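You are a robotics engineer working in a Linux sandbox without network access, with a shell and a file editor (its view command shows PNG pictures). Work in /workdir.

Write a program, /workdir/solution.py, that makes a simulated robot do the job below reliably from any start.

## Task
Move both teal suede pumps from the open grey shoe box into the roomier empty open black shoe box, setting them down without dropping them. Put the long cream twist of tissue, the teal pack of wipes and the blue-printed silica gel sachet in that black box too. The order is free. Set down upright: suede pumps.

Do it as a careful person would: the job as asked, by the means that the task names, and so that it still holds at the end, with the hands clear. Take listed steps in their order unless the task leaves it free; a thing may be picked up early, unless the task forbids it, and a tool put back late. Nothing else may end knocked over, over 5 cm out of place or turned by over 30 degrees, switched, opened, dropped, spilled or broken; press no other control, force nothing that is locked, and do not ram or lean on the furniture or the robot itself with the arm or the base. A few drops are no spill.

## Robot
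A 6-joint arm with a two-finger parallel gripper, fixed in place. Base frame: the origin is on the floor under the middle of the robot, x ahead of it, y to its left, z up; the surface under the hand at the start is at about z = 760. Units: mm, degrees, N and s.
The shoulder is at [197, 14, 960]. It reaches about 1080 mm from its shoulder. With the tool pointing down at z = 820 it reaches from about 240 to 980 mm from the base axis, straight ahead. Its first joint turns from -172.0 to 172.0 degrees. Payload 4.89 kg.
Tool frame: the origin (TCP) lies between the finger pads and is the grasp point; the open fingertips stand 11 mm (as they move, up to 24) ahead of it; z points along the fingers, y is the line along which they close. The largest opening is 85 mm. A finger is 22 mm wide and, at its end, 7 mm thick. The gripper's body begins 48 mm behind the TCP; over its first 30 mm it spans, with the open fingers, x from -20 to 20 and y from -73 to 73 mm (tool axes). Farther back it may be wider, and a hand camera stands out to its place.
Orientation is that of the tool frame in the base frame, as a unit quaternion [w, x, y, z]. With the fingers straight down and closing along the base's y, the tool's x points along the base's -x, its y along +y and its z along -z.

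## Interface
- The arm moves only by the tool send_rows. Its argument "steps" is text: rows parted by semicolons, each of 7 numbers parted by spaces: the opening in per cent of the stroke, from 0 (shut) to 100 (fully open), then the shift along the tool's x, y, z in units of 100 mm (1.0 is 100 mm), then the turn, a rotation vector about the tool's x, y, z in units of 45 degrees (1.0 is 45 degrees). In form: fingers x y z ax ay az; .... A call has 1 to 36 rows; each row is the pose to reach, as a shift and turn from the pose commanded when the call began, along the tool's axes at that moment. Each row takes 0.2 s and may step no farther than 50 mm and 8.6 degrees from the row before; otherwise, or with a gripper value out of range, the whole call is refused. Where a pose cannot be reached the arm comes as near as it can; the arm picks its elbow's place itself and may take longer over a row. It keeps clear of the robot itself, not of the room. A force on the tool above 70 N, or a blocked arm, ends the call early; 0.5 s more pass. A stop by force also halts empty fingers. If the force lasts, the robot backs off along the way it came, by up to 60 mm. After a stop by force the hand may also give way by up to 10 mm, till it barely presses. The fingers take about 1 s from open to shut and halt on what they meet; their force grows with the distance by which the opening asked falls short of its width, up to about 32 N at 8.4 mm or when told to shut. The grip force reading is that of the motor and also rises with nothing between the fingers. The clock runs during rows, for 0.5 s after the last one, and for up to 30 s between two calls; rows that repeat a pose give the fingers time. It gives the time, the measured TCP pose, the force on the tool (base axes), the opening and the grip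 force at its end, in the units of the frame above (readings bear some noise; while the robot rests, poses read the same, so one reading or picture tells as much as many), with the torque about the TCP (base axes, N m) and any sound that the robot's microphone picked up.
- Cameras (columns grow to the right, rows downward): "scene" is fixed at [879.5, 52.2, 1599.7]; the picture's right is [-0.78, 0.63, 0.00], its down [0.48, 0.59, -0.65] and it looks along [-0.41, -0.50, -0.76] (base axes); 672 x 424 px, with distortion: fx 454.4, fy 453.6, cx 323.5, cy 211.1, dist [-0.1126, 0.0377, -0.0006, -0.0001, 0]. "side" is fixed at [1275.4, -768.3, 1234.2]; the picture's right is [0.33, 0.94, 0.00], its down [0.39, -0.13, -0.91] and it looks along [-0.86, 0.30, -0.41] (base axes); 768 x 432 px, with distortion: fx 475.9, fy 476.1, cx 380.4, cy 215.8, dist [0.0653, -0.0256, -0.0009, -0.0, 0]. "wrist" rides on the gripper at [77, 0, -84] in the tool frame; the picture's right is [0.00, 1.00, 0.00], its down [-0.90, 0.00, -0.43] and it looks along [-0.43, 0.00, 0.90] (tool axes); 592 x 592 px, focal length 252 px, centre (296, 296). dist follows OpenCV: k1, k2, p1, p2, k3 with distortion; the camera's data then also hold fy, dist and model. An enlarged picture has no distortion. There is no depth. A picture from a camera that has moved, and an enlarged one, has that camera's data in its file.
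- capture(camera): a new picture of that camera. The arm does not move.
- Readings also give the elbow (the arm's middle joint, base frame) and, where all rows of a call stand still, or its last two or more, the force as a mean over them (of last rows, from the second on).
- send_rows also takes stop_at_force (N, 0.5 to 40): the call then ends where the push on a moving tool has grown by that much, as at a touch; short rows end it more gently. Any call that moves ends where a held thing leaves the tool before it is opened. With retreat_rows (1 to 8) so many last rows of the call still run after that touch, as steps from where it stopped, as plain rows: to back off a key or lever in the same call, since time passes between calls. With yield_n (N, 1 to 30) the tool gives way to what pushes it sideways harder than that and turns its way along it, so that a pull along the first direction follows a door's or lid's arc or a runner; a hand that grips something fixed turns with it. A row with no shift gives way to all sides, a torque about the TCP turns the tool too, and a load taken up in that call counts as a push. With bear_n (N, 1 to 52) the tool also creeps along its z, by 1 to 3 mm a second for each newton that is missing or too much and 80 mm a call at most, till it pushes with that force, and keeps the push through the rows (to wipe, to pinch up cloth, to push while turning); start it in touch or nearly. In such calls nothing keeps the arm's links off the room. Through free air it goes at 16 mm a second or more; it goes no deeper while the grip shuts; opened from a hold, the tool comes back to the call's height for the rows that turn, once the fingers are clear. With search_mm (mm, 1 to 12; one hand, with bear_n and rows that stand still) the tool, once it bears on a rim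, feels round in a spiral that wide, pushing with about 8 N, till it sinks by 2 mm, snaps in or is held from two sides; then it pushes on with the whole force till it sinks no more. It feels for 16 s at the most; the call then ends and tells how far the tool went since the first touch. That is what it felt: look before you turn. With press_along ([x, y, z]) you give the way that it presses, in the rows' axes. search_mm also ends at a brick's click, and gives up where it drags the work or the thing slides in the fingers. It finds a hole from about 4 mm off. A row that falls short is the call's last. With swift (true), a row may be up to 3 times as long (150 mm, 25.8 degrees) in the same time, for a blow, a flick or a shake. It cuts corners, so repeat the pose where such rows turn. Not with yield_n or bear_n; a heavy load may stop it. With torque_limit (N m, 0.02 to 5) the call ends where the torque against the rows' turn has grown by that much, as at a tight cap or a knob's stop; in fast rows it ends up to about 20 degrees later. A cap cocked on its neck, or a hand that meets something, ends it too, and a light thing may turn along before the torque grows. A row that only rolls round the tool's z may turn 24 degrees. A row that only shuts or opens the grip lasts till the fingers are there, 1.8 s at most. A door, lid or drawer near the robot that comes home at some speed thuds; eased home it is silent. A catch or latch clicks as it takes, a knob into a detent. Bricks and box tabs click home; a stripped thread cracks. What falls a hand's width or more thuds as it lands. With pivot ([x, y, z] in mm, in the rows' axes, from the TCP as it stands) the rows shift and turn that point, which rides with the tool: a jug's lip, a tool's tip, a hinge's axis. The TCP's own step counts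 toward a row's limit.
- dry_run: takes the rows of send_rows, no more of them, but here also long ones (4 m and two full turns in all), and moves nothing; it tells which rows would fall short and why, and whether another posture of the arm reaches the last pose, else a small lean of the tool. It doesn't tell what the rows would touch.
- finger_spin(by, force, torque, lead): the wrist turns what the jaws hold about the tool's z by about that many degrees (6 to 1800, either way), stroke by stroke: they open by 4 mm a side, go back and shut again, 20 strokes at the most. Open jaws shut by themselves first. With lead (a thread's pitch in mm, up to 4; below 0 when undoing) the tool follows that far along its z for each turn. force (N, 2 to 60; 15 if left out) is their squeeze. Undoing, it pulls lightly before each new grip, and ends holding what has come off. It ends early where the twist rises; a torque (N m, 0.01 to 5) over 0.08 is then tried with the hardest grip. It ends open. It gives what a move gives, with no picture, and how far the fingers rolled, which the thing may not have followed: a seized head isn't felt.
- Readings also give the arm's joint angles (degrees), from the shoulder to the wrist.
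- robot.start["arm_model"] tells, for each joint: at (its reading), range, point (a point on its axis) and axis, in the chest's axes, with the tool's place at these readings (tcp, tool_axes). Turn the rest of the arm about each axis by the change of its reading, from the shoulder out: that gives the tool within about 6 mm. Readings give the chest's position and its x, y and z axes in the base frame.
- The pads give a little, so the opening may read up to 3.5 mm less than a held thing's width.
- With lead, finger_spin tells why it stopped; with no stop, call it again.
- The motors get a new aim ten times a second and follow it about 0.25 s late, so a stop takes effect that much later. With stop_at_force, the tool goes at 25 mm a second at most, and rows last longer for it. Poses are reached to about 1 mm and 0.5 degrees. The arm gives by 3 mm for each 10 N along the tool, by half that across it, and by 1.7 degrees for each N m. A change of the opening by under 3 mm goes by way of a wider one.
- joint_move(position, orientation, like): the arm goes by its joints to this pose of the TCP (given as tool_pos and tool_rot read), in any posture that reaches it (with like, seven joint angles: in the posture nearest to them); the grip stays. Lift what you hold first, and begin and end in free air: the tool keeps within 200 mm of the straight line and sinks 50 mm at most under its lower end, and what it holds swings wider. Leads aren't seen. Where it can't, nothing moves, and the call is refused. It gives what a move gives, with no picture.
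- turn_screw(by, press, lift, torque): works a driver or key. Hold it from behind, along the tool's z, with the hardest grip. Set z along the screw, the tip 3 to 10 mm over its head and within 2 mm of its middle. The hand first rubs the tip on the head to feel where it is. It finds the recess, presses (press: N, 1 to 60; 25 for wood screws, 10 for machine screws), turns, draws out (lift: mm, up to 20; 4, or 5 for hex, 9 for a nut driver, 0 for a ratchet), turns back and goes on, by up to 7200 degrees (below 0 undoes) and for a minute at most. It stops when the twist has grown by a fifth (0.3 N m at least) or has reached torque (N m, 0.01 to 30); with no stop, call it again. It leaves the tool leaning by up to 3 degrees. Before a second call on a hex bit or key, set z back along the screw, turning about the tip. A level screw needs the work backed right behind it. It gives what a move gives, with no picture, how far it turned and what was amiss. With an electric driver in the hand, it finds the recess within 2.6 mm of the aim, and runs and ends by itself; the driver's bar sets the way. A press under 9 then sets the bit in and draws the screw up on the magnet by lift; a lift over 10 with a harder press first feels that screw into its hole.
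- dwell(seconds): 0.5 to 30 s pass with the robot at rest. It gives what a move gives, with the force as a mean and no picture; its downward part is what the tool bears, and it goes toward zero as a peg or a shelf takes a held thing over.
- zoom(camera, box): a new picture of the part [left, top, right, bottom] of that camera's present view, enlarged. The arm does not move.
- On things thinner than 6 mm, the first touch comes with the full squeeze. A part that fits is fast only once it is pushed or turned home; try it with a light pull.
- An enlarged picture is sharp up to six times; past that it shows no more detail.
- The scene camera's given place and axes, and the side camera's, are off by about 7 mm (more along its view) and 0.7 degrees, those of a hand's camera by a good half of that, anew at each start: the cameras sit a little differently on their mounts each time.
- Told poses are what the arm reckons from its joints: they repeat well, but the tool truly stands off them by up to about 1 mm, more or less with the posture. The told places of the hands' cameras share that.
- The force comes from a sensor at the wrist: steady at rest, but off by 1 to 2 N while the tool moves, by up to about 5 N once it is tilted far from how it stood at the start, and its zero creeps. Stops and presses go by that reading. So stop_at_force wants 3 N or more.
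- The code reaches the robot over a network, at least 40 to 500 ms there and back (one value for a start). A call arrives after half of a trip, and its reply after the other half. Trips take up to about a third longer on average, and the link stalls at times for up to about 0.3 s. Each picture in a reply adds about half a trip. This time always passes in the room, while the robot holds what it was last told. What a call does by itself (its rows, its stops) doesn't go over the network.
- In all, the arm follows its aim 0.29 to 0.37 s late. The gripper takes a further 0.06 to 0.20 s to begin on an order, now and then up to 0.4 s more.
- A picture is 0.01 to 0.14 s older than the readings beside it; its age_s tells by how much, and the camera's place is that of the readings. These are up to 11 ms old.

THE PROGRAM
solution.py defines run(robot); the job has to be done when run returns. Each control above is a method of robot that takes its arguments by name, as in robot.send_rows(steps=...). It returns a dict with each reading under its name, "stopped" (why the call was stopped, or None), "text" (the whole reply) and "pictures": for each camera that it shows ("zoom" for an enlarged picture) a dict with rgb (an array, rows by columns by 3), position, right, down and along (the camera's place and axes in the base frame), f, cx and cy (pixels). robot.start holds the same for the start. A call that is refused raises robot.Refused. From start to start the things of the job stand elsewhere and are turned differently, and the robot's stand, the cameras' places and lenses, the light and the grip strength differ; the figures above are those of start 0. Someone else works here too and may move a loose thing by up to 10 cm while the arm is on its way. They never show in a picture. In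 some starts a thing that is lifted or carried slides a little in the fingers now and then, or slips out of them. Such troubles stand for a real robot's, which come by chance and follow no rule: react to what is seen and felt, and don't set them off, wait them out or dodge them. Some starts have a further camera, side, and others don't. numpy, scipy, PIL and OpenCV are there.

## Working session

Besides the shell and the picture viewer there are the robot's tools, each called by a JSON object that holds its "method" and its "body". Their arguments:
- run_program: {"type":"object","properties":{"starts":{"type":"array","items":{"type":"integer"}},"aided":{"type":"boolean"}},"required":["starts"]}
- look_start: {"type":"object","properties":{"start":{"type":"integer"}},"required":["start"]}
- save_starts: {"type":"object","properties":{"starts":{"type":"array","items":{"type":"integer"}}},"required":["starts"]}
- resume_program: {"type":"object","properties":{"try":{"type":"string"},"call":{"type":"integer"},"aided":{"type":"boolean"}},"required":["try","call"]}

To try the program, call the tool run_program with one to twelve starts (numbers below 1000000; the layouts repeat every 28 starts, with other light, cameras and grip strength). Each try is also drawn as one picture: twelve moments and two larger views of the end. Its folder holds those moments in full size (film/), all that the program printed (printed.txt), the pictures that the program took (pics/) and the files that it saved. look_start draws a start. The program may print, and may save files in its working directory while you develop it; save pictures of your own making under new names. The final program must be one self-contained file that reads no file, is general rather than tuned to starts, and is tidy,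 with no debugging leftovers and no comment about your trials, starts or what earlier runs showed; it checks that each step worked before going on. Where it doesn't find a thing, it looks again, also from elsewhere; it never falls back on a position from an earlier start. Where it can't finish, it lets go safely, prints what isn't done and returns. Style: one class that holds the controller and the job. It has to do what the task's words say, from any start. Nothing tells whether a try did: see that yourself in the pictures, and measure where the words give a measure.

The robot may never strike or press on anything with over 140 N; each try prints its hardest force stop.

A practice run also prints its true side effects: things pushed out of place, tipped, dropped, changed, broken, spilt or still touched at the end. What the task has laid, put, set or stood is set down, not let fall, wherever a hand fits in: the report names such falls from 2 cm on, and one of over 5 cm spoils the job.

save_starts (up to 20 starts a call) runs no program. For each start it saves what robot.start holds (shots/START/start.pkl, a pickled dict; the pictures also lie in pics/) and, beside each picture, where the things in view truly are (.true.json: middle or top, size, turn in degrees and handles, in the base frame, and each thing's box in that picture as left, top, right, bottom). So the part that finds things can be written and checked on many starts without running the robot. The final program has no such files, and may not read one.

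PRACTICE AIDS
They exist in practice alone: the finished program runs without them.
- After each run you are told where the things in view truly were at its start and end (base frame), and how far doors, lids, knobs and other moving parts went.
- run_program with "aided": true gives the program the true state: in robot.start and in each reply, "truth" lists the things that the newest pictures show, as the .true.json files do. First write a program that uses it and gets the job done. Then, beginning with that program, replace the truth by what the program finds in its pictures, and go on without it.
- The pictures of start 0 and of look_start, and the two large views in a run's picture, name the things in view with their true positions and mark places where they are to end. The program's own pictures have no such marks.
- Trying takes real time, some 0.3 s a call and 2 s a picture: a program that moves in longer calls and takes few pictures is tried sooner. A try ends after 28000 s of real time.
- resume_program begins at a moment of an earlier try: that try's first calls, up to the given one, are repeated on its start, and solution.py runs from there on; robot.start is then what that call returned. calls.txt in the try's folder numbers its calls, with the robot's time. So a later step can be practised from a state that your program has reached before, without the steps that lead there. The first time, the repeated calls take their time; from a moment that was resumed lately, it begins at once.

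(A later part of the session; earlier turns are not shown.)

View /workdir/dev/m_scene0.png

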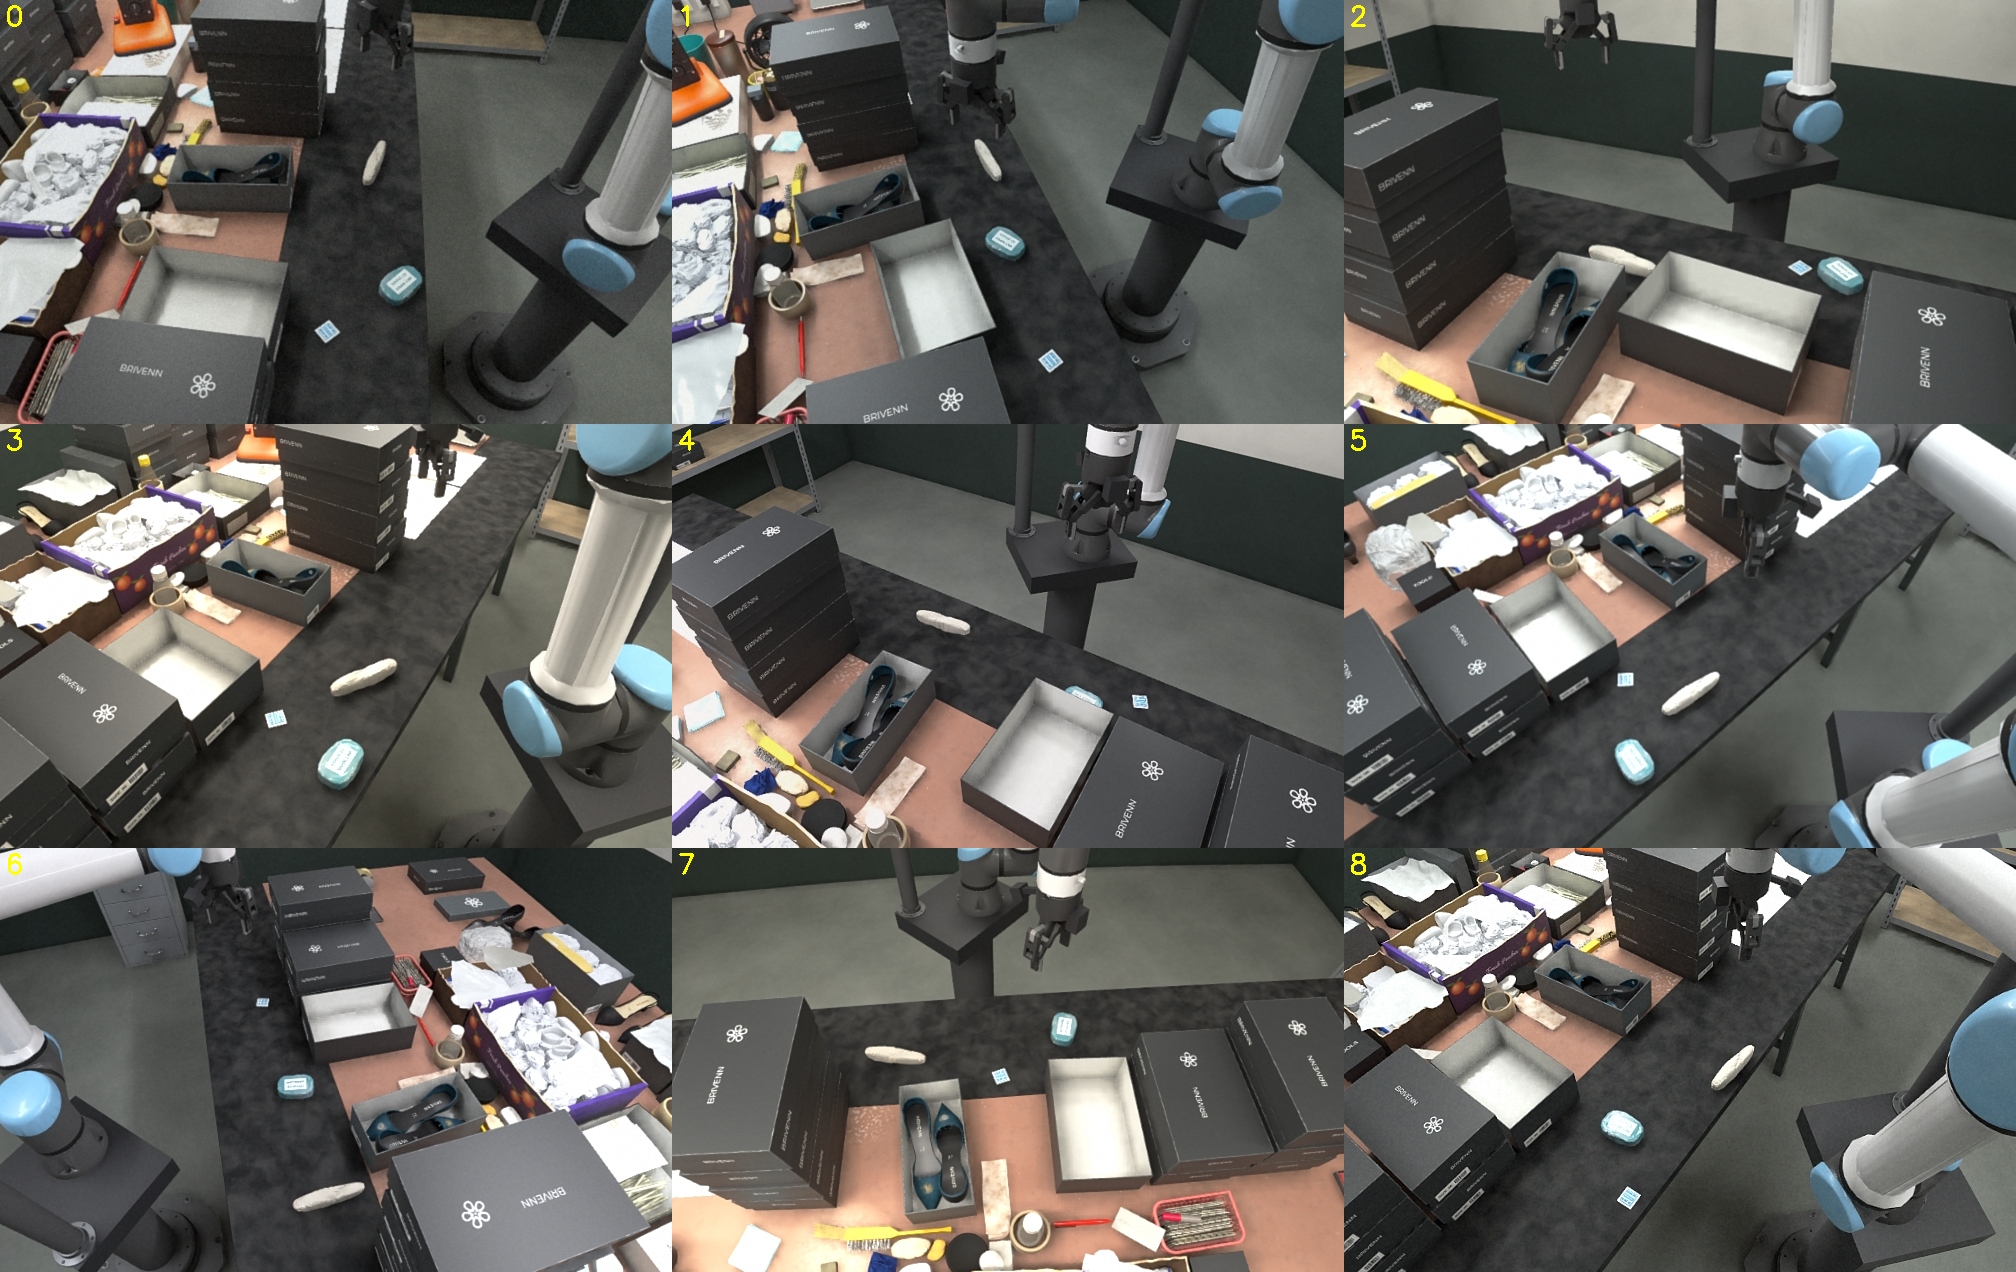

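View /workdir/dev/m_scene1.png

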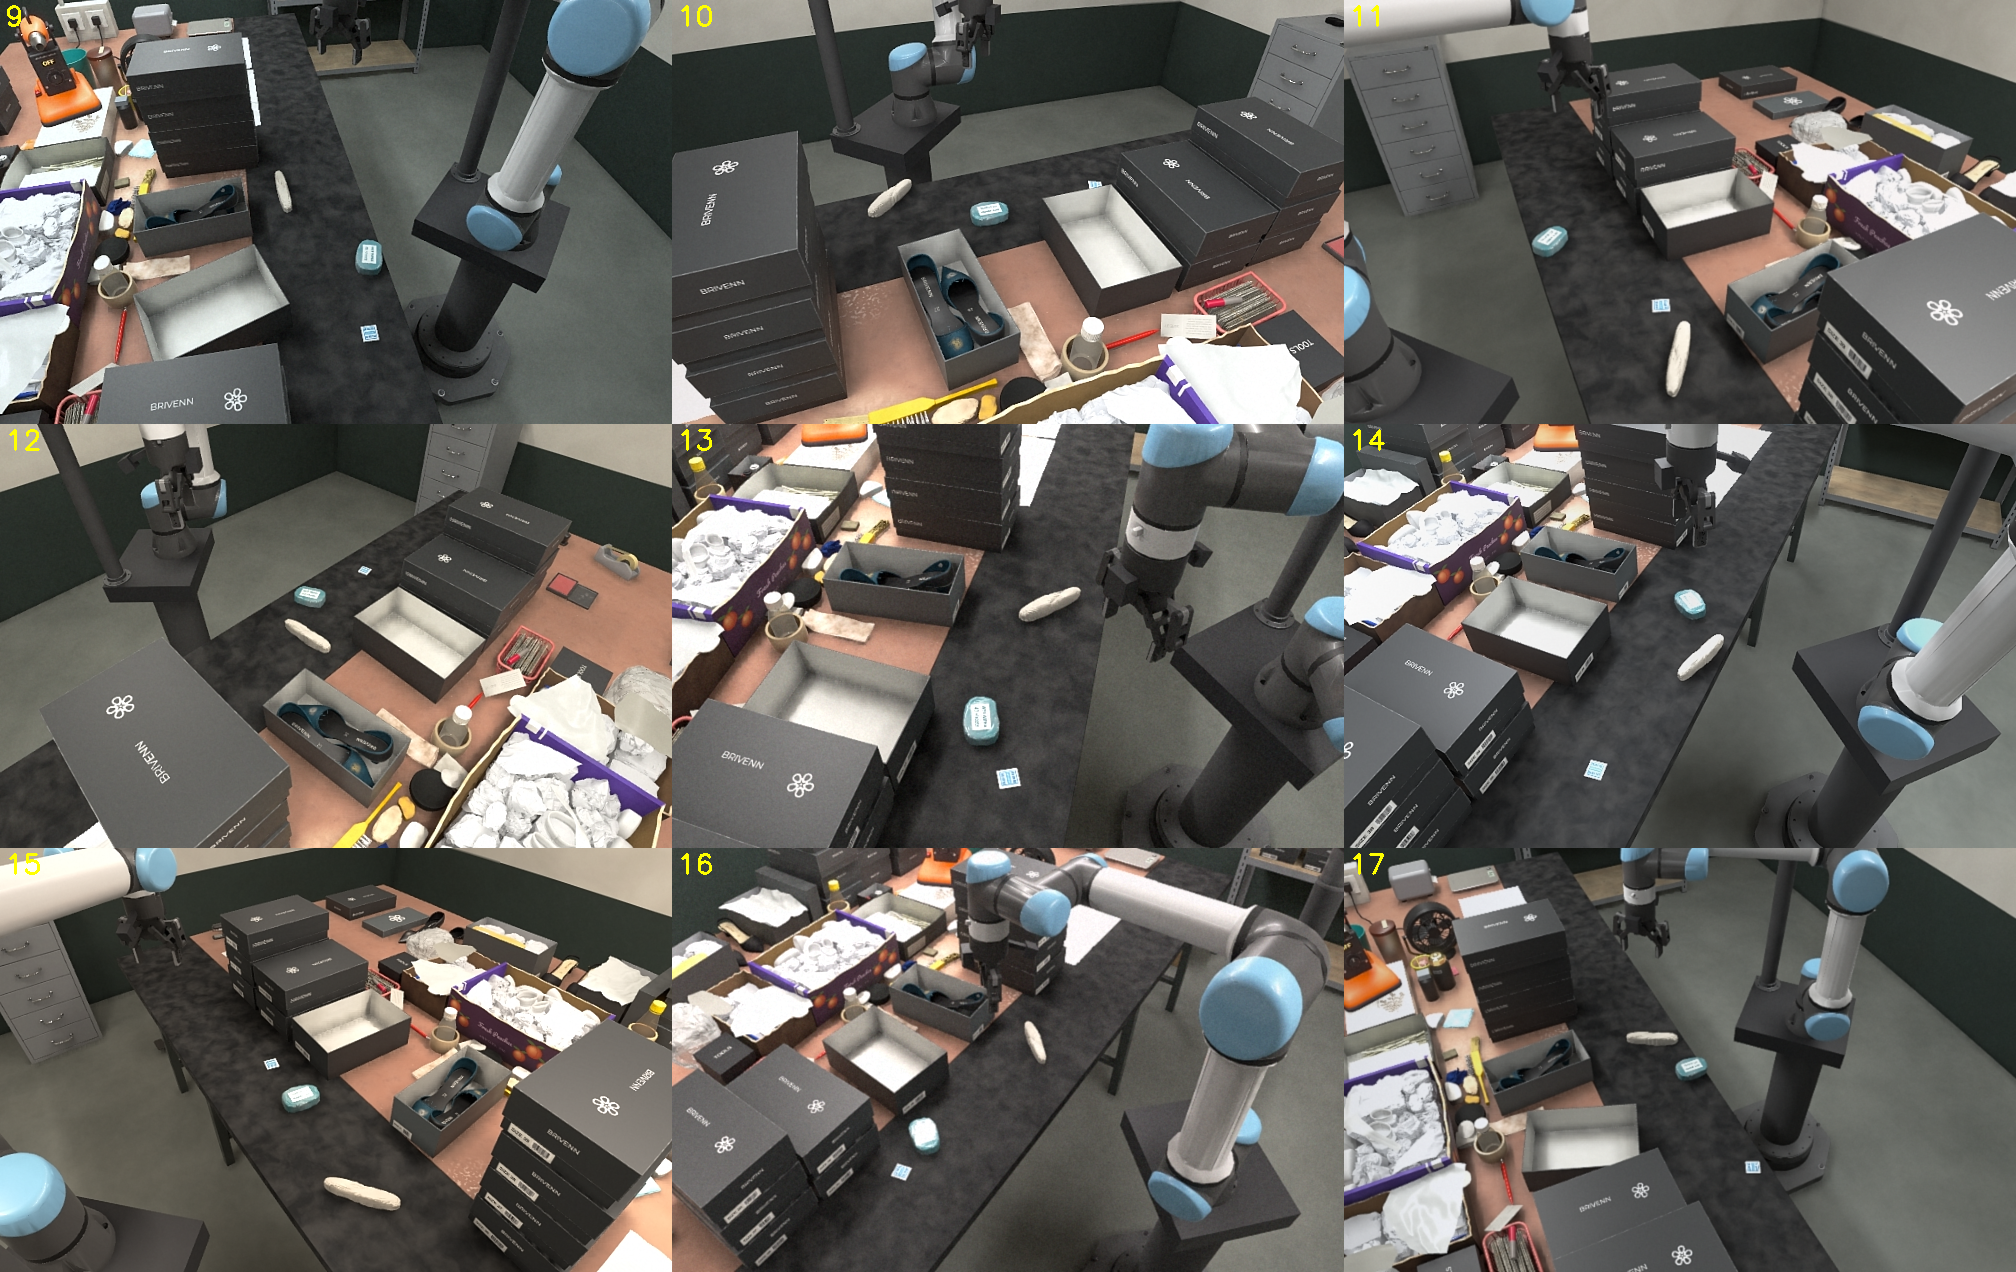

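View /workdir/dev/m_wrist0.png

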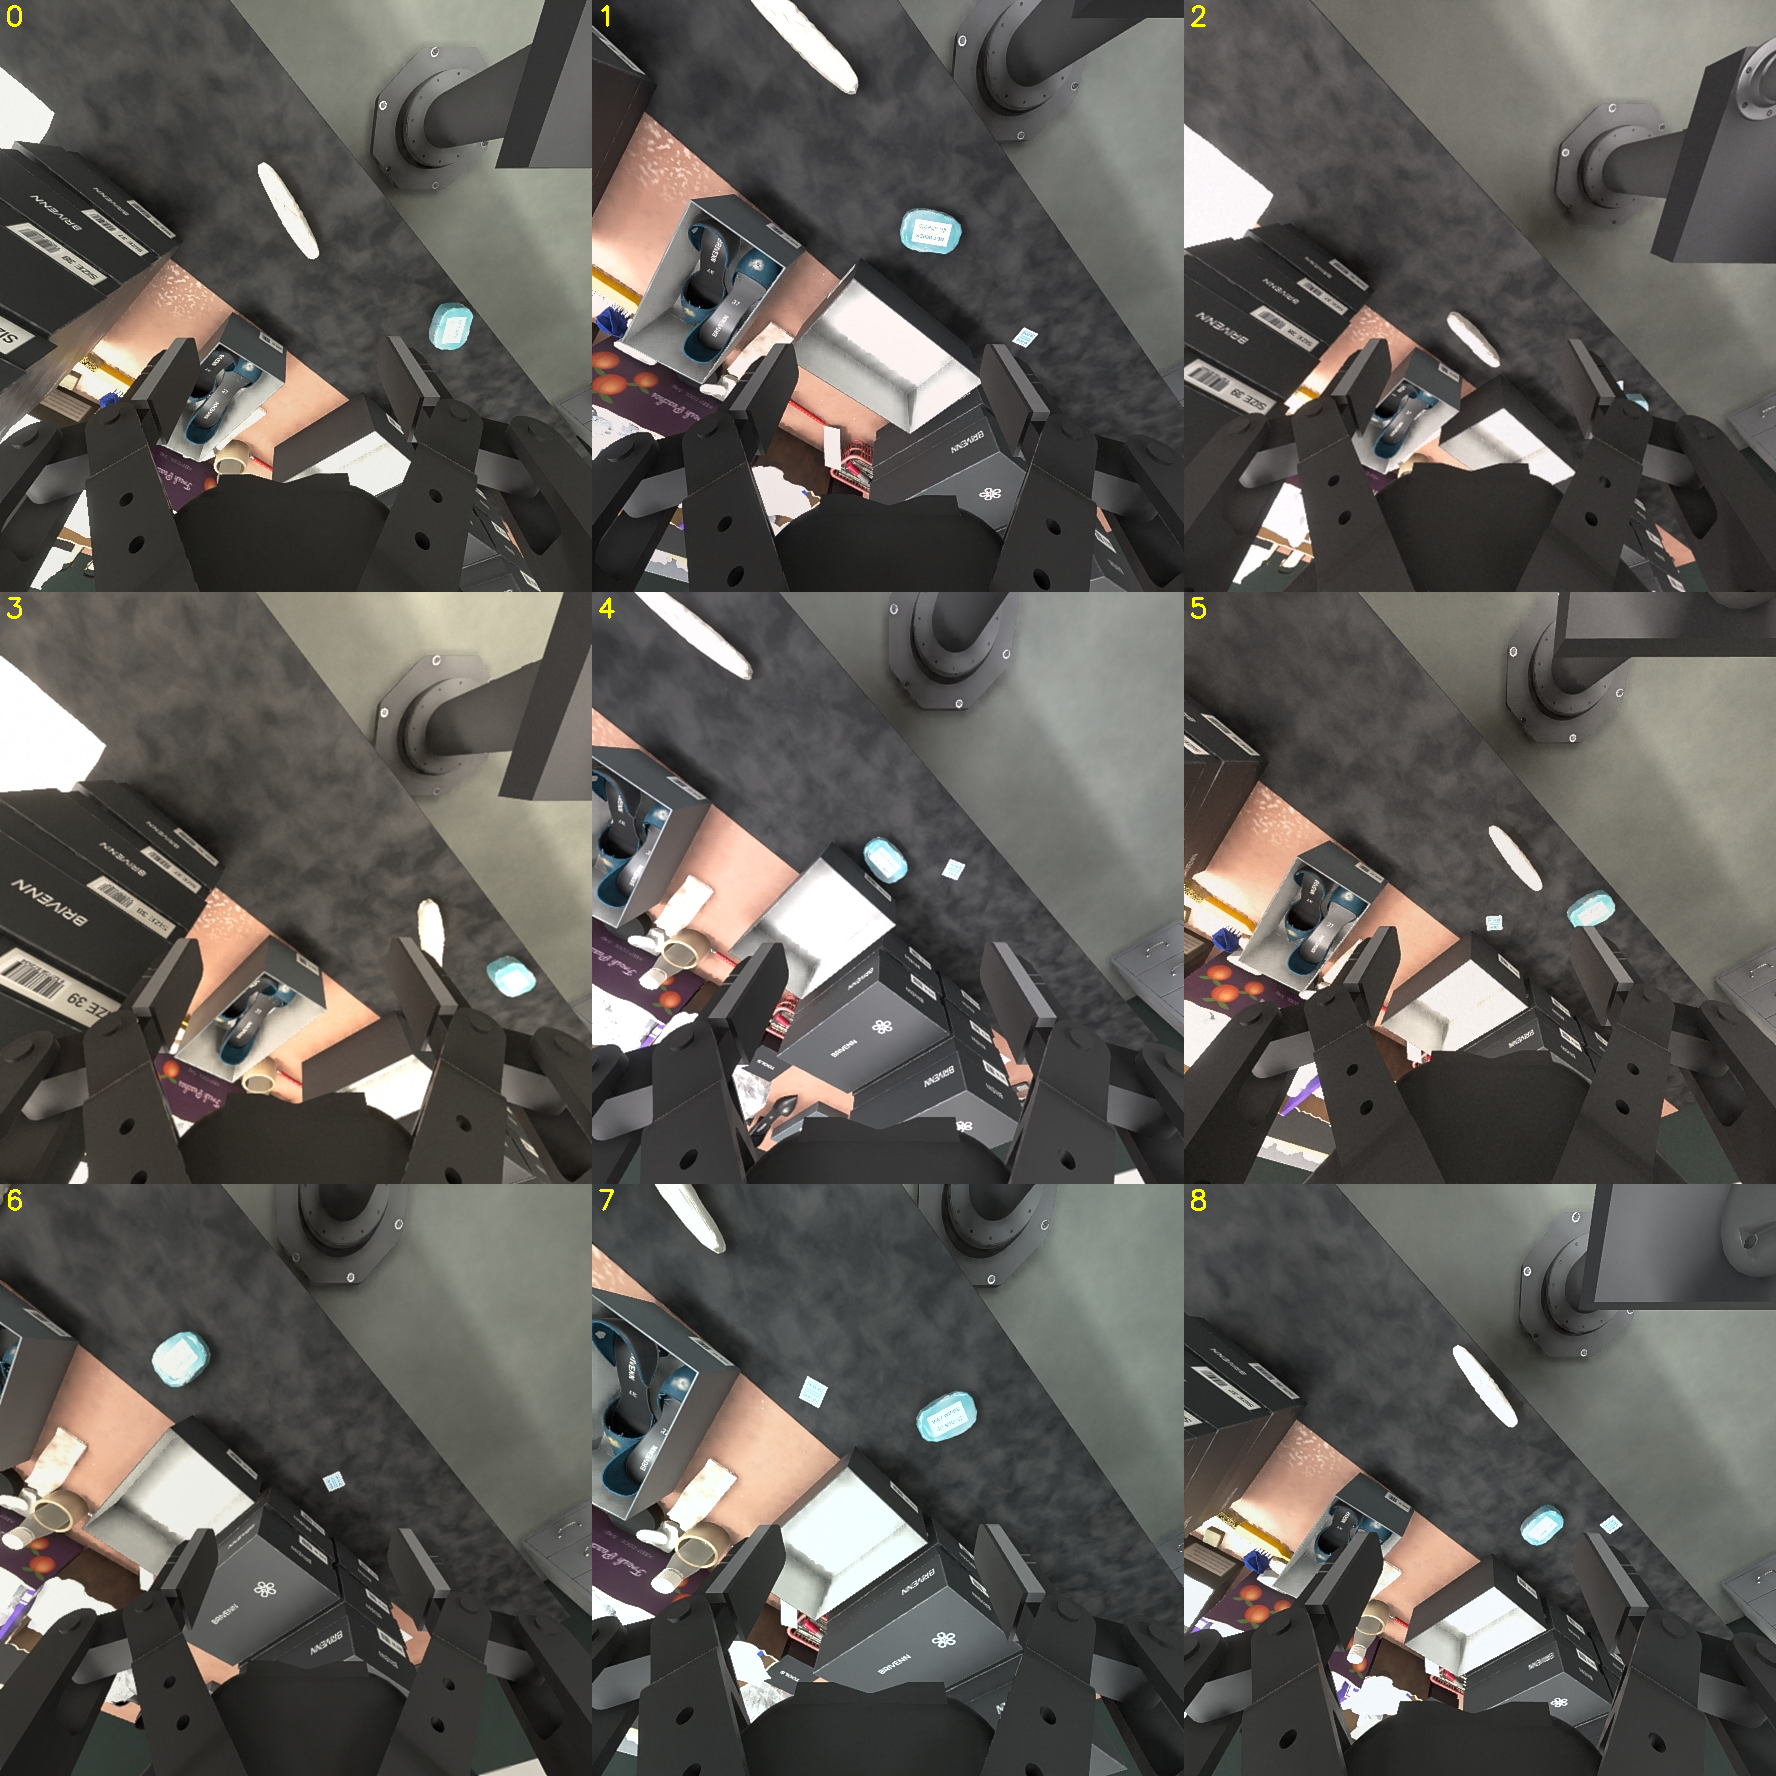

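```bash
cd /workdir; cat > dev/camvar.py <<'E'
import pickle, numpy as np
from scipy.spatial.transform import Rotation as Rot
np.set_printoptions(precision=3,suppress=True)
for s in range(28):
    d=pickle.load(open(f'shots/{s}/start.pkl','rb'))
    q=d['tool_rot']; R=Rot.from_quat([q[1],q[2],q[3],q[0]]).as_matrix()
    c=d['pictures']['wrist']
    print(s,R.T@(c['position']-d['tool_pos']),R.T@c['along'],R.T@c['right'],c['f'],c['cx'],c.get('dist'),d['grip_width'])
E
python3 dev/camvar.py
cat > solution.py <<'E'
import pickle
import numpy as np
from scipy.spatial.transform import Rotation as Rot

def down(yaw, pitch=0.0):
    """Tool down; yaw: direction the camera looks to (tool -x)."""
    return Rot.from_euler('z', yaw, degrees=True).as_matrix() @ np.diag([-1., 1, -1]) @ Rot.from_euler('y', pitch, degrees=True).as_matrix()

class Job:
    def __init__(s, robot):
        s.robot = robot; s.r = robot.start; s.open = 100.
        s.p, s.R = s.pose(); s.log = []
    def pose(s):
        q = s.r['tool_rot']
        return np.array(s.r['tool_pos'], float), Rot.from_quat([q[1], q[2], q[3], q[0]]).as_matrix()
    def move(s, p, R, step=40, **kw):
        p = np.array(p, float)
        d = s.R.T @ (p - s.p); rv = Rot.from_matrix(s.R.T @ R).as_rotvec(degrees=True)
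        n = int(max(1, np.ceil(np.linalg.norm(d) / step), np.ceil(np.linalg.norm(rv) / 8)))
        rows = [[s.open, *(d * k / n / 100), *(rv * k / n / 45)] for k in range(1, n + 1)]
        s.r = s.robot.send_rows(steps='; '.join(' '.join(f'{v:.5f}' for v in r) for r in rows), **kw)
        s.p, s.R = p, R
        print(p, s.r['text'], list(s.r.get('pictures', {})), list(s.r))
    def snap(s, name):
        r = s.robot.capture(camera='wrist')
        s.log.append((name, r))

def run(robot):
    j = Job(robot)
    t = {x['name']: x for x in robot.start['truth']['things']} if isinstance(robot.start['truth'], dict) else {x['name']: x for x in robot.start['truth']}
    print(robot.start['truth'])
    c = (np.array(t['left suede pump']['centre']) + t['right suede pump']['centre']) / 2
    j.move([400, -450, 1100], down(-38))
    j.snap('a')
    u = np.array([np.cos(np.radians(-38)), np.sin(np.radians(-38)), 0])
    v = np.array([-u[1], u[0], 0])
    c[2] = 0
    j.move(c + [0, 0, 1050], down(-38))
    j.snap('b')
    j.move(c + 40 * u + [0, 0, 950], down(-38, 25))
    j.snap('c')
    r = robot.zoom(camera='wrist', box=[148, 100, 444, 396]); j.log.append(('cz', r))
    j.move(c + 40 * u + [0, 0, 950], down(-38, 0))
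    j.snap('d')
    j.move(c + [0, 0, 920], down(-38, 0))
    j.snap('e')
    j.move(c + 100 * u + [0, 0, 920], down(-38, 0))
    j.snap('f')
    j.move(c + 50 * u + 50*v + [0, 0, 920], down(52, 0))
    j.snap('g')
    j.move(c - 50 * u + 50*v + [0, 0, 920], down(52, 0))
    j.snap('h')
    j.move(c + [0, 0, 920], down(52, 0))
    j.snap('i')
    pickle.dump(j.log, open('log.pkl', 'wb'))
E
```

```text
0 [ 77.201   0.178 -84.001] [-0.431 -0.001  0.902] [-0.001  1.     0.   ] 252.5 296.0 None 85.1
1 [ 77.4   0.5 -84.2] [-0.43  -0.001  0.903] [-0.001  1.     0.001] 252.5 296.0 None 85.1
2 [ 76.8   0.4 -84.2] [-0.428 -0.     0.904] [0.    1.    0.001] 252.5 296.0 None 85.0
3 [ 77.368  -0.232 -84.146] [-0.432 -0.001  0.902] [0.001 1.    0.002] 252.5 296.0 None 85.1
4 [ 77.637  -0.014 -84.09 ] [-0.432 -0.     0.902] [-0.001  1.    -0.   ] 252.5 296.0 None 85.3
5 [ 76.269  -0.248 -84.048] [-0.431  0.     0.902] [-0.  1.  0.] 252.5 296.0 None 85.1
6 [ 77.368  -0.186 -84.346] [-0.43  -0.001  0.903] [0.    1.    0.001] 252.5 296.0 None 85.2
7 [ 76.3   0.6 -84.2] [-0.43  -0.     0.903] [0.001 1.    0.001] 252.5 296.0 None 85.1
8 [ 75.9  -0.3 -84.2] [-0.43   0.001  0.903] [-0.     1.    -0.001] 252.5 296.0 None 85.1
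9 [ 76.4  -0.4 -84.3] [-0.431  0.001  0.902] [-0.     1.    -0.001] 252.5 296.0 None 85.2
10 [ 77.102   0.678 -83.902] [-0.43   0.     0.903] [-0.001  1.    -0.001] 252.5 296.0 None 85.3
11 [ 76.699   0.553 -84.4  ] [-0.43   0.     0.903] [-0.001  1.    -0.001] 252.5 296.0 None 85.1
12 [ 76.498   0.787 -82.802] [-0.429 -0.     0.903] [-0.001  1.     0.   ] 252.5 296.0 None 85.1
13 [ 77.3  -0.6 -84.3] [-0.428  0.     0.904] [0.002 1.    0.   ] 252.5 296.0 None 85.3
14 [ 77.3     0.255 -84.4  ] [-0.431  0.001  0.902] [-0.002  1.    -0.002] 252.5 296.0 None 85.1
15 [ 77.5   0.3 -84.3] [-0.432  0.     0.902] [-0.     1.    -0.001] 252.5 296.0 None 85.1
16 [ 76.      0.052 -84.2  ] [-0.431 -0.001  0.902] [-0.001  1.     0.   ] 252.5 296.0 None 85.2
17 [ 76.4     0.569 -84.499] [-0.43  -0.001  0.903] [-0.001  1.     0.   ] 252.5 296.0 None 85.1
18 [ 76.301  -0.347 -84.   ] [-0.43  -0.     0.903] [-0.001  1.     0.   ] 252.5 296.0 None 85.1
19 [ 76.4   0.4 -84.1] [-0.43   0.     0.903] [ 0.  1. -0.] 252.5 296.0 None 85.2
20 [ 77.7   0.1 -84.4] [-0.429 -0.     0.903] [-0.001  1.     0.   ] 252.5 296.0 None 85.1
21 [ 76.2    -0.169 -84.3  ] [-0.431  0.001  0.902] [ 0.     1.    -0.001] 252.5 296.0 None 85.1
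22 [ 76.8   0.9 -84. ] [-0.43  -0.001  0.903] [0.    1.    0.001] 252.5 296.0 None 85.1
23 [ 75.868  -0.216 -83.948] [-0.432  0.002  0.902] [-0.     1.    -0.002] 252.5 296.0 None 85.1
24 [ 77.201  -0.415 -84.599] [-0.432 -0.     0.902] [-0.  1.  0.] 252.5 296.0 None 85.1
25 [ 77.401  -0.545 -84.4  ] [-0.432 -0.001  0.902] [-0.001  1.     0.   ] 252.5 296.0 None 85.3
26 [ 77.     -0.768 -83.999] [-0.431 -0.002  0.903] [-0.     1.     0.002] 252.5 296.0 None 85.1
27 [ 76.134  -0.679 -84.154] [-0.431  0.     0.902] [-0.001  1.    -0.001] 252.5 296.0 None 85.1
```

{"method": "run_program", "body": {"starts": [0], "aided": true}}

```text
start 0: the program ran to its end; ended at 23 s after 19 calls; force stops 0; side effects: none; picture: runs/003_start0/film.png
truly, at the start (base frame, mm): left suede pump middle [572.0, -668.0, 803.0], turned 52.0 degrees; black shoe box top [777.0, -425.0, 762.0], turned -138.0 degrees; right suede pump middle [542.0, -718.0, 803.0], turned -128.0 degrees; tissue twist middle [226.0, -541.0, 777.0], turned -150.0 degrees; leather pump box middle [777.0, -425.0, 809.0], turned -138.0 degrees; sealed wipes pack middle [435.0, -238.0, 773.0], turned 2.0 degrees; silica gel sachet middle [618.0, -257.0, 762.0], turned 89.0 degrees; shoe box lid middle [320.0, -874.0, 1088.0], turned -135.0 degrees; packed size 39 shoe box middle [320.0, -874.0, 1073.0], turned -135.0 degrees; shoe box lid middle [311.0, -880.0, 998.0], turned -135.0 degrees; shoe box middle [311.0, -880.0, 983.0], turned -135.0 degrees; shoe box lid middle [310.0, -884.0, 909.0], turned -135.0 degrees; shoe box middle [310.0, -884.0, 893.0], turned -135.0 degrees; shoe box lid middle [305.0, -886.0, 819.0], turned -136.0 degrees
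truly, at the end (base frame, mm): left suede pump middle [572.0, -668.0, 803.0], turned 52.0 degrees; black shoe box top [777.0, -425.0, 762.0], turned -138.0 degrees; right suede pump middle [542.0, -718.0, 803.0], turned -128.0 degrees; tissue twist middle [226.0, -541.0, 777.0], turned -150.0 degrees; leather pump box middle [777.0, -425.0, 809.0], turned -138.0 degrees; sealed wipes pack middle [435.0, -238.0, 773.0], turned 2.0 degrees; silica gel sachet middle [618.0, -257.0, 762.0], turned 89.0 degrees; shoe box middle [556.0, -694.0, 809.0], turned -131.0 degrees; polishing rag middle [713.0, -681.0, 764.0], its own corners [[636.0, -642.0, 766.0], [675.0, -603.0, 766.0], [781.0, -720.0, 784.0], [747.0, -753.0, 772.0]], 34% lying open; packed size 39 shoe box middle [320.0, -874.0, 1073.0], turned -135.0 degrees; bottle cap middle [813.0, -694.0, 877.0], turned -135.0 degrees; shoe box lid middle [311.0, -880.0, 998.0], turned -135.0 degrees; shoe box middle [311.0, -880.0, 983.0], turned -135.0 degrees; shoe box lid middle [320.0, -874.0, 1088.0], turned -135.0 degrees; shoe box lid middle [310.0, -884.0, 909.0], turned -135.0 degrees; crepe rubber middle [654.0, -873.0, 772.0], turned -135.0 degrees
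.1, 1229.2]
joints allow a turn about the tool's z of: [200.0, -150.0]
chest position: [-0.1, 0.1, 960.0]
chest axes: [[1.0, 0.0, 0.0], [0.0, 1.0, 0.0], [0.0, 0.0, 1.0]] [] ['stopped', 'text', 'time', 'tool_pos', 'tool_rot', 'ft_force', 'wrist_torque', 'grip_width', 'grip_force', 'joint angles', 'elbow', "joints allow a turn about the tool's z of", 'chest position', 'chest axes', 'truth', 'pictures']
[ 627.18361145 -684.38253609  920.        ] time: 18.5
tool_pos: [605.9, -666.9, 1020.7]
tool_rot: [0.089, -0.431, 0.879, -0.185]
ft_force: [0.3, 0.0, 0.7]
wrist_torque: [0.01, 0.07, -0.04]
grip_width: 85.1
grip_force: 0.1
joint angles: [-62.4, 40.8, 0.0, 60.4, 123.1, 80.5, -112.8]
elbow: [195.0, -242.9, 1282.0]
joints allow a turn about the tool's z of: [280.0, -60.0]
chest position: [-0.1, 0.1, 960.0]
chest axes: [[1.0, 0.0, 0.0], [0.0, 1.0, 0.0], [0.0, 0.0, 1.0]] [] ['stopped', 'text', 'time', 'tool_pos', 'tool_rot', 'ft_force', 'wrist_torque', 'grip_width', 'grip_force', 'joint angles', 'elbow', "joints allow a turn about the tool's z of", 'chest position', 'chest axes', 'truth', 'pictures']
[ 548.38253609 -622.81638855  920.        ] time: 20.5
tool_pos: [533.4, -611.0, 980.7]
tool_rot: [0.09, -0.43, 0.879, -0.186]
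ft_force: [0.6, -0.1, 0.2]
wrist_torque: [0.02, 0.08, -0.04]
grip_width: 85.1
grip_force: 0.1
joint angles: [-65.7, 30.3, 0.0, 84.0, 135.8, 79.2, -115.8]
elbow: [155.0, -192.8, 1327.1]
joints allow a turn about the tool's z of: [290.0, -60.0]
chest position: [-0.2, 0.1, 960.0]
chest axes: [[1.0, 0.0, 0.0001], [0.0, 1.0, 0.0], [-0.0001, 0.0, 1.0]] [] ['stopped', 'text', 'time', 'tool_pos', 'tool_rot', 'ft_force', 'wrist_torque', 'grip_width', 'grip_force', 'joint angles', 'elbow', "joints allow a turn about the tool's z of", 'chest position', 'chest axes', 'truth', 'pictures']
[ 557. -693.  920.] time: 22.3
tool_pos: [538.4, -678.7, 1000.7]
tool_rot: [0.09, -0.431, 0.879, -0.183]
ft_force: [0.5, 0.4, 0.0]
wrist_torque: [-0.07, 0.07, -0.08]
grip_width: 85.1
grip_force: 0.0
joint angles: [-67.5, 37.2, 0.0, 69.3, 127.3, 78.6, -117.5]
elbow: [165.1, -234.1, 1299.1]
joints allow a turn about the tool's z of: [290.0, -50.0]
chest position: [-0.1, 0.1, 960.0]
chest axes: [[1.0, 0.0, 0.0], [0.0, 1.0, 0.0], [0.0, 0.0, 1.0]] [] ['stopped', 'text', 'time', 'tool_pos', 'tool_rot', 'ft_force', 'wrist_torque', 'grip_width', 'grip_force', 'joint angles', 'elbow', "joints allow a turn about the tool's z of", 'chest position', 'chest axes', 'truth', 'pictures']
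```

```bash
cd /workdir; ls runs runs/003_start0 runs/003_start0/pics; cut -c1-300 runs/003_start0/printed.txt | head -70; cat runs/003_start0/calls.txt | cut -c1-250
```

```text
runs:
003_start0

runs/003_start0:
calls.txt
film
film.png
log.pkl
pics
printed.txt
solution.py

runs/003_start0/pics:
000_scene.json
000_scene.png
000_side.json
000_side.png
000_wrist.json
000_wrist.png
002_wrist.json
002_wrist.png
005_wrist.json
005_wrist.png
007_wrist.json
007_wrist.png
008_zoom.json
008_zoom.png
010_wrist.json
010_wrist.png
013_wrist.json
013_wrist.png
015_wrist.json
015_wrist.png
018_wrist.json
018_wrist.png
020_wrist.json
020_wrist.png
022_wrist.json
022_wrist.png
[{'name': 'left suede pump', 'centre': [572.0, -668.0, 803.0], 'size': [72.0, 251.0, 81.0], 'yaw': 52.0, 'tilt': 0, 'foot_top_z': [762.0, 844.0]}, {'name': 'black shoe box', 'top': [777.0, -425.0, 762.0], 'size': [174.0, 274.0], 'yaw': -138.0}, {'name': 'right suede pump', 'centre': [542.0, -718.0, 
[ 400. -450. 1100.] time: 2.7
tool_pos: [399.1, -450.4, 1099.6]
tool_rot: [-0.001, 0.324, 0.946, -0.001]
ft_force: [-0.2, -0.1, -0.2]
wrist_torque: [0.02, -0.03, 0.0]
grip_width: 85.1
grip_force: 0.1
joint angles: [-66.7, 7.8, 0.0, 87.9, 95.7, 90.1, -28.9]
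elbow: [89.0, -50.0, 1381.1]
joints allow a turn about the tool's z of: [200.0, -140.0]
chest position: [-0.1, 0.1, 960.0]
chest axes: [[1.0, 0.0, 0.0], [0.0, 1.0, 0.0], [0.0, 0.0, 1.0]] [] ['stopped', 'text', 'time', 'tool_pos', 'tool_rot', 'ft_force', 'wrist_torque', 'grip_width', 'grip_force', 'joint angles', 'elbow', "joints allow a turn about the tool's z of", 'chest position', 'chest axes', 'truth', 'pictures']
[ 557. -693. 1050.] time: 5.7
tool_pos: [556.2, -693.2, 1050.1]
tool_rot: [-0.001, 0.324, 0.946, -0.001]
ft_force: [-0.7, 0.2, 0.8]
wrist_torque: [-0.01, -0.1, 0.01]
grip_width: 85.1
grip_force: 0.1
joint angles: [-63.4, 60.4, 0.0, 11.5, 71.9, 90.2, -25.6]
elbow: [231.8, -326.8, 1169.9]
joints allow a turn about the tool's z of: [200.0, -150.0]
chest position: [-0.1, 0.1, 960.0]
chest axes: [[1.0, 0.0, 0.0], [0.0, 1.0, 0.0], [0.0, 0.0, 1.0]] [] ['stopped', 'text', 'time', 'tool_pos', 'tool_rot', 'ft_force', 'wrist_torque', 'grip_width', 'grip_force', 'joint angles', 'elbow', "joints allow a turn about the tool's z of", 'chest position', 'chest axes', 'truth', 'pictures']
[ 588.52043014 -717.62645901  950.        ] time: 7.3
tool_pos: [557.6, -693.8, 1044.4]
tool_rot: [-0.009, 0.324, 0.946, 0.002]
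ft_force: [0.4, 0.1, 0.2]
wrist_torque: [0.0, 0.06, 0.0]
grip_width: 85.1
grip_force: 0.1
joint angles: [-63.2, 64.4, 0.0, 4.1, 67.5, 90.6, -25.4]
elbow: [239.1, -338.8, 1143.9]
out of reach, approached as far as the arm can: row 1 (row 1: joint 3 at its end (1 is at the shoulder); short by 21.0 mm and 5.0 degrees)
joints allow a turn about the tool's z of: [200.0, -150.0]
chest position: [-0.1, 0.1, 960.0]
chest axes: [[1.0, 0.0, 0.0], [0.0, 1.0, -0.0001], [0.0, 0.0001, 1.0]] [] ['stopped', 'text', 'time', 'tool_pos', 'tool_rot', 'ft_force', 'wrist_torque', 'grip_width', 'grip_force', 'joint angles', 'elbow', 'out of reach, approached as far as the arm can', "joints allow a turn about the tool's z of"
[ 588.52043014 -717.62645901  950.        ] time: 10.0
tool_pos: [557.5, -693.7, 1044.4]
tool_rot: [0.195, 0.317, 0.926, -0.068]
ft_force: [0.2, 0.6, 0.5]
wrist_torque: [-0.07, 0.07, -0.07]
grip_width: 85.1
grip_force: 0.1
joint angles: [-66.6, 39.1, 0.0, 59.7, 120.1, 78.9, -26.7]
elbow: [172.9, -243.0, 1290.0]
joints allow a turn about the tool's z of: [200.0, -140.0]
chest position: [-0.2, 0.2, 960.0]
chest axes: [[1.0, 0.0, 0.0001], [0.0, 1.0, -0.0001], [-0.0001, 0.0001, 1.0]] [] ['stopped', 'text', 'time', 'tool_pos', 'tool_rot', 'ft_force', 'wrist_torque', 'grip_width', 'grip_force', 'joint angles', 'elbow', "joints allow a turn about the tool's z of", 'chest position', 'chest axes', 'truth', 
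[ 557. -693.  920.] time: 12.7
tool_pos: [539.8, -678.8, 1000.6]
tool_rot: [0.195, 0.317, 0.926, -0.068]
ft_force: [0.0, 0.1, 0.3]
wrist_torque: [-0.01, 0.01, -0.04]
grip_width: 85.1
grip_force: 0.1
joint angles: [-67.4, 37.2, 0.0, 69.5, 127.7, 78.6, -27.5]
elbow: [165.1, -234.1, 1299.0]
joints allow a turn about the tool's z of: [200.0, -140.0]
chest position: [-0.1, 0.1, 960.0]
chest axes: [[1.0, 0.0, 0.0], [0.0, 1.0, 0.0], [0.0, 0.0, 1.0]] [] ['stopped', 'text', 'time', 'tool_pos', 'tool_rot', 'ft_force', 'wrist_torque', 'grip_width', 'grip_force', 'joint angles', 'elbow', "joints allow a turn about the tool's z of", 'chest position', 'chest axes', 'truth', 'pictures']
[ 635.80107536 -754.56614753  920.        ] time: 14.7
tool_pos: [611.3, -734.5, 1040.7]
tool_rot: [0.194, 0.317, 0.926, -0.067]
ft_force: [0.5, 0.4, 0.1]
wrist_torque: [-0.07, 0.06, -0.08]
grip_width: 85.1
grip_force: 0.0
joint angles: [-64.2, 50.7, 0.0, 39.8, 111.9, 79.8, -24.5]
1 2.7 s send_rows
2 3.0 s capture
3 5.7 s send_rows
4 6.0 s capture
5 7.3 s send_rows
6 7.6 s capture
7 8.1 s zoom
8 10.0 s send_rows
9 10.3 s capture
10 12.7 s send_rows
11 13.0 s capture
12 14.7 s send_rows
13 15.0 s capture
14 18.5 s send_rows
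15 18.8 s capture
16 20.5 s send_rows
17 20.8 s capture
18 22.3 s send_rows
19 22.6 s capture
```

```bash
cd /workdir; cat > dev/tile.py <<'E'
import sys, cv2, numpy as np
out=sys.argv[1]; cols=int(sys.argv[2]); size=int(sys.argv[3])
ims=[]
for f in sys.argv[4:]:
    im=cv2.imread(f); k=size/max(im.shape[:2]); im=cv2.resize(im,None,fx=k,fy=k,interpolation=cv2.INTER_CUBIC if k>1 else cv2.INTER_AREA)
    cv2.putText(im,f.split('/')[-1][:-4],(5,20),0,0.6,(0,255,255),1); ims.append(im)
h=max(i.shape[0] for i in ims); w=max(i.shape[1] for i in ims)
ims=[cv2.copyMakeBorder(i,0,h-i.shape[0],0,w-i.shape[1],0) for i in ims]
while len(ims)%cols: ims.append(np.zeros_like(ims[0]))
cv2.imwrite(out,np.vstack([np.hstack(ims[i:i+cols]) for i in range(0,len(ims),cols)]))
E
cd runs/003_start0/pics; python3 /workdir/dev/tile.py /workdir/dev/t.png 3 592 005_wrist.png 008_zoom.png 010_wrist.png 013_wrist.png 018_wrist.png 022_wrist.png; cat 008_zoom.json; python3 -c "
import cv2;print(cv2.imread('008_zoom.png').shape)"
```

```text
{"position": [497.8, -647.3, 1129.8], "right": [0.6139, 0.7895, -0.0019], "down": [0.7193, -0.5583, 0.4132], "along": [0.3252, -0.2551, -0.9106], "f": 505.0, "cx": 296.0, "cy": 392.0, "age_s": 0.023}(592, 592, 3)
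```

View /workdir/dev/t.png

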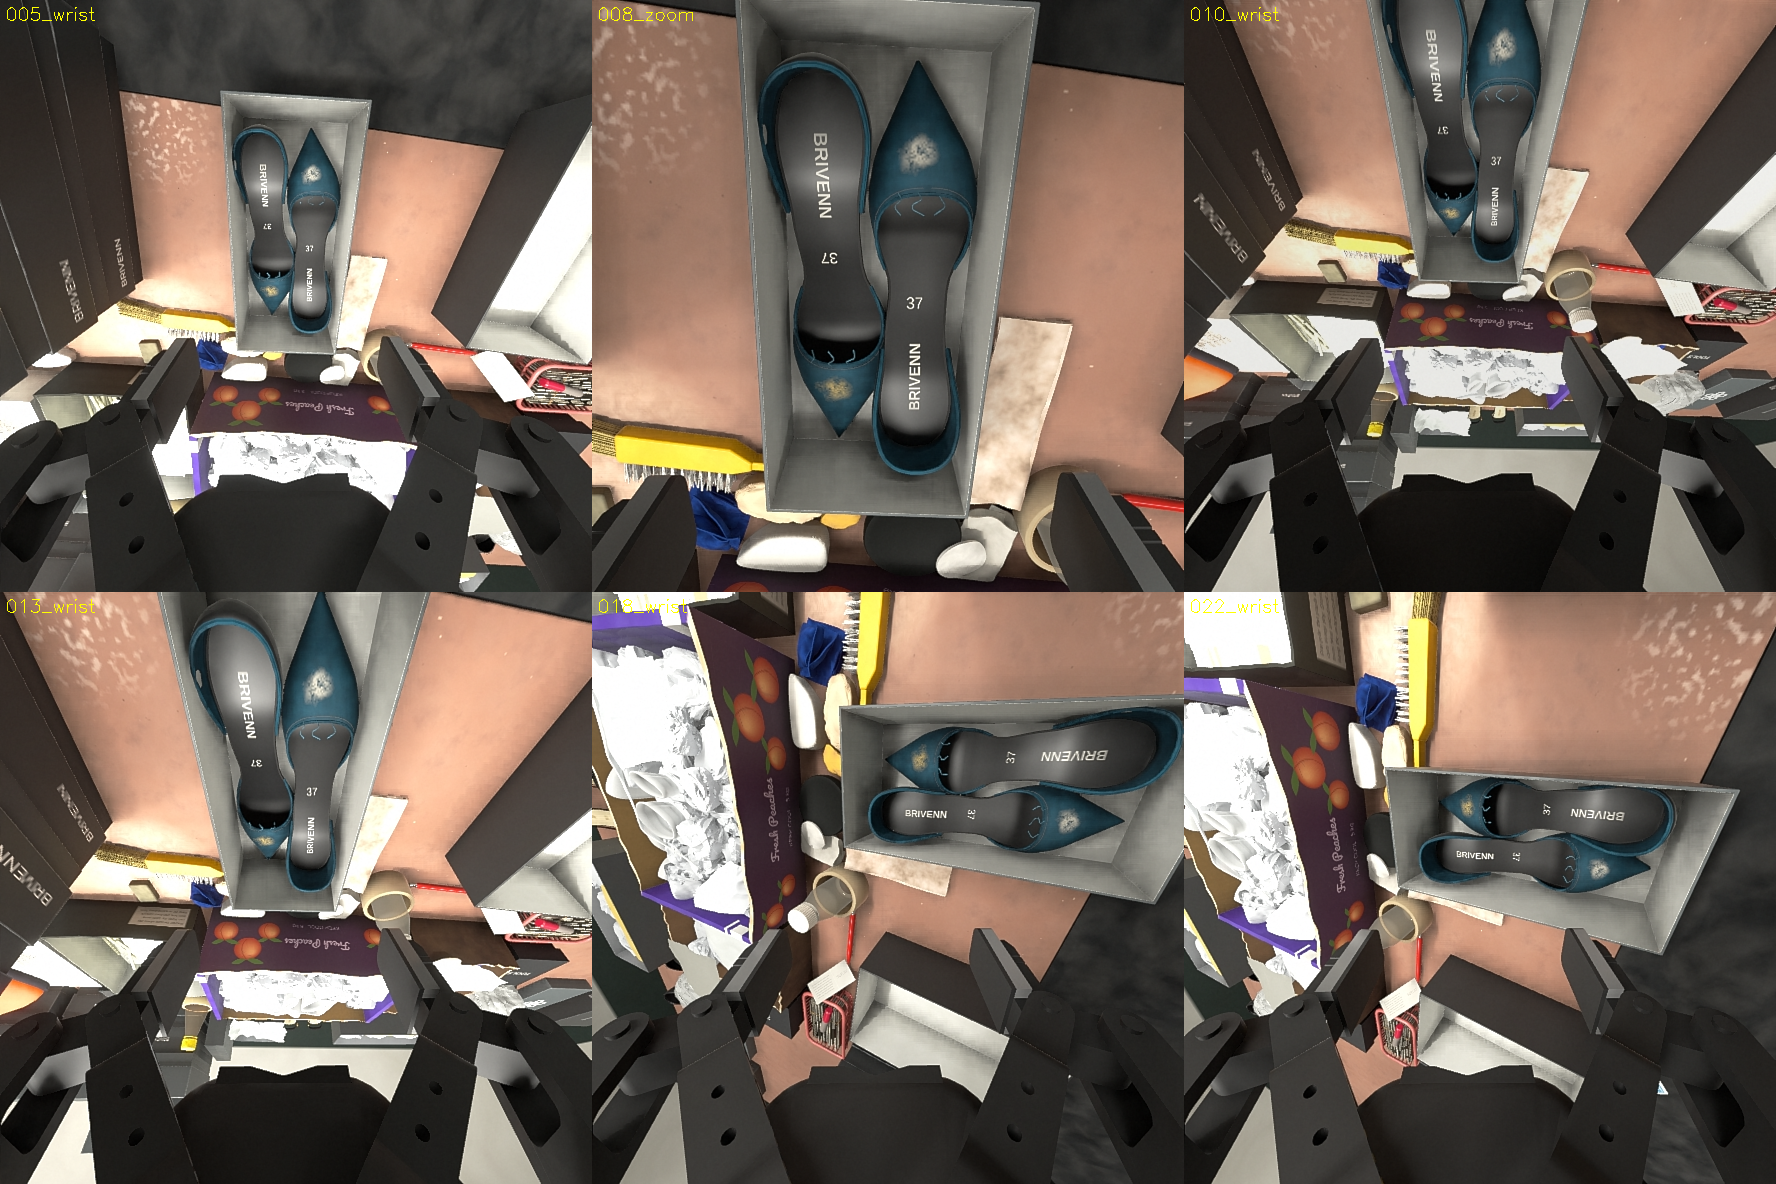

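```bash
cd /workdir; cat > dev/common.py <<'E'
import numpy as np, cv2, pickle, json, glob
from scipy.spatial.transform import Rotation as Rot
np.set_printoptions(precision=2,suppress=True,linewidth=160)
def qR(q): return Rot.from_quat([q[1],q[2],q[3],q[0]]).as_matrix()
def proj(c,P):
    P=np.atleast_2d(P)-c['position']
    X=P@np.array([c['right'],c['down'],c['along']]).T
    x=X[:,0]/X[:,2]; y=X[:,1]/X[:,2]
    if c.get('dist') is not None:
        k1,k2,p1,p2,k3=c['dist']; r2=x*x+y*y; k=1+k1*r2+k2*r2**2+k3*r2**3
        x,y=x*k+2*p1*x*y+p2*(r2+2*x*x),y*k+p1*(r2+2*y*y)+2*p2*x*y
    return np.c_[c['f']*x+c['cx'],c.get('fy',c['f'])*y+c['cy']]
def start(s): return pickle.load(open(f'/workdir/shots/{s}/start.pkl','rb'))
def truth(s):
    th={}
    for f in glob.glob(f'/workdir/shots/{s}/pics/*.true.json'):
        for t in json.load(open(f))['things']: th.setdefault(t['name'],t)
    return th
E
cat > dev/armov.py <<'E'
from common import *
ims=[]
for s,cam in [(16,'scene'),(5,'scene'),(13,'scene'),(11,'scene'),(1,'scene'),(14,'scene')]:
    d=start(s); c=d['pictures'][cam]; m=d['arm_model']
    P=np.array(m['point'])+[0,0,960]; A=np.array(m['axis'])
    im=cv2.resize(c['rgb'][:,:,::-1],None,fx=1.5,fy=1.5,interpolation=cv2.INTER_CUBIC)
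    def sph(p,r,col):
        u=proj(c,p)[0]*1.5; z=(p-c['position'])@c['along']
        cv2.circle(im,tuple(u.astype(int)),int(r*c['f']/z*1.5),col,1); cv2.circle(im,tuple(u.astype(int)),2,col,-1)
    for i in (3,4,5,6): sph(P[i],45,(0,255,0))
    sph(P[4]+A[4]*40,45,(0,0,255)); sph(np.array(m['tcp'])+[0,0,960],10,(0,255,255))
    ims.append(im)
    print(s,P[3:],A[3:5])
cv2.imwrite('/workdir/dev/t.png',np.vstack([np.hstack(ims[i:i+2]) for i in (0,2,4)]))
E
cd dev; python3 armov.py | head -8
```

```text
16 [[  80.4  -15.5 1384.3]
 [ 315.1 -328.1 1355.1]
 [ 416.6 -251.9 1355.1]
 [ 476.7 -331.8 1255.2]] [[ 0.8  0.6  0. ]
 [-0.8 -0.6  0. ]]
5 [[  44.    43.6 1382.5]
 [ 233.  -299.7 1390.9]
 [ 344.2 -238.4 1390.9]
```

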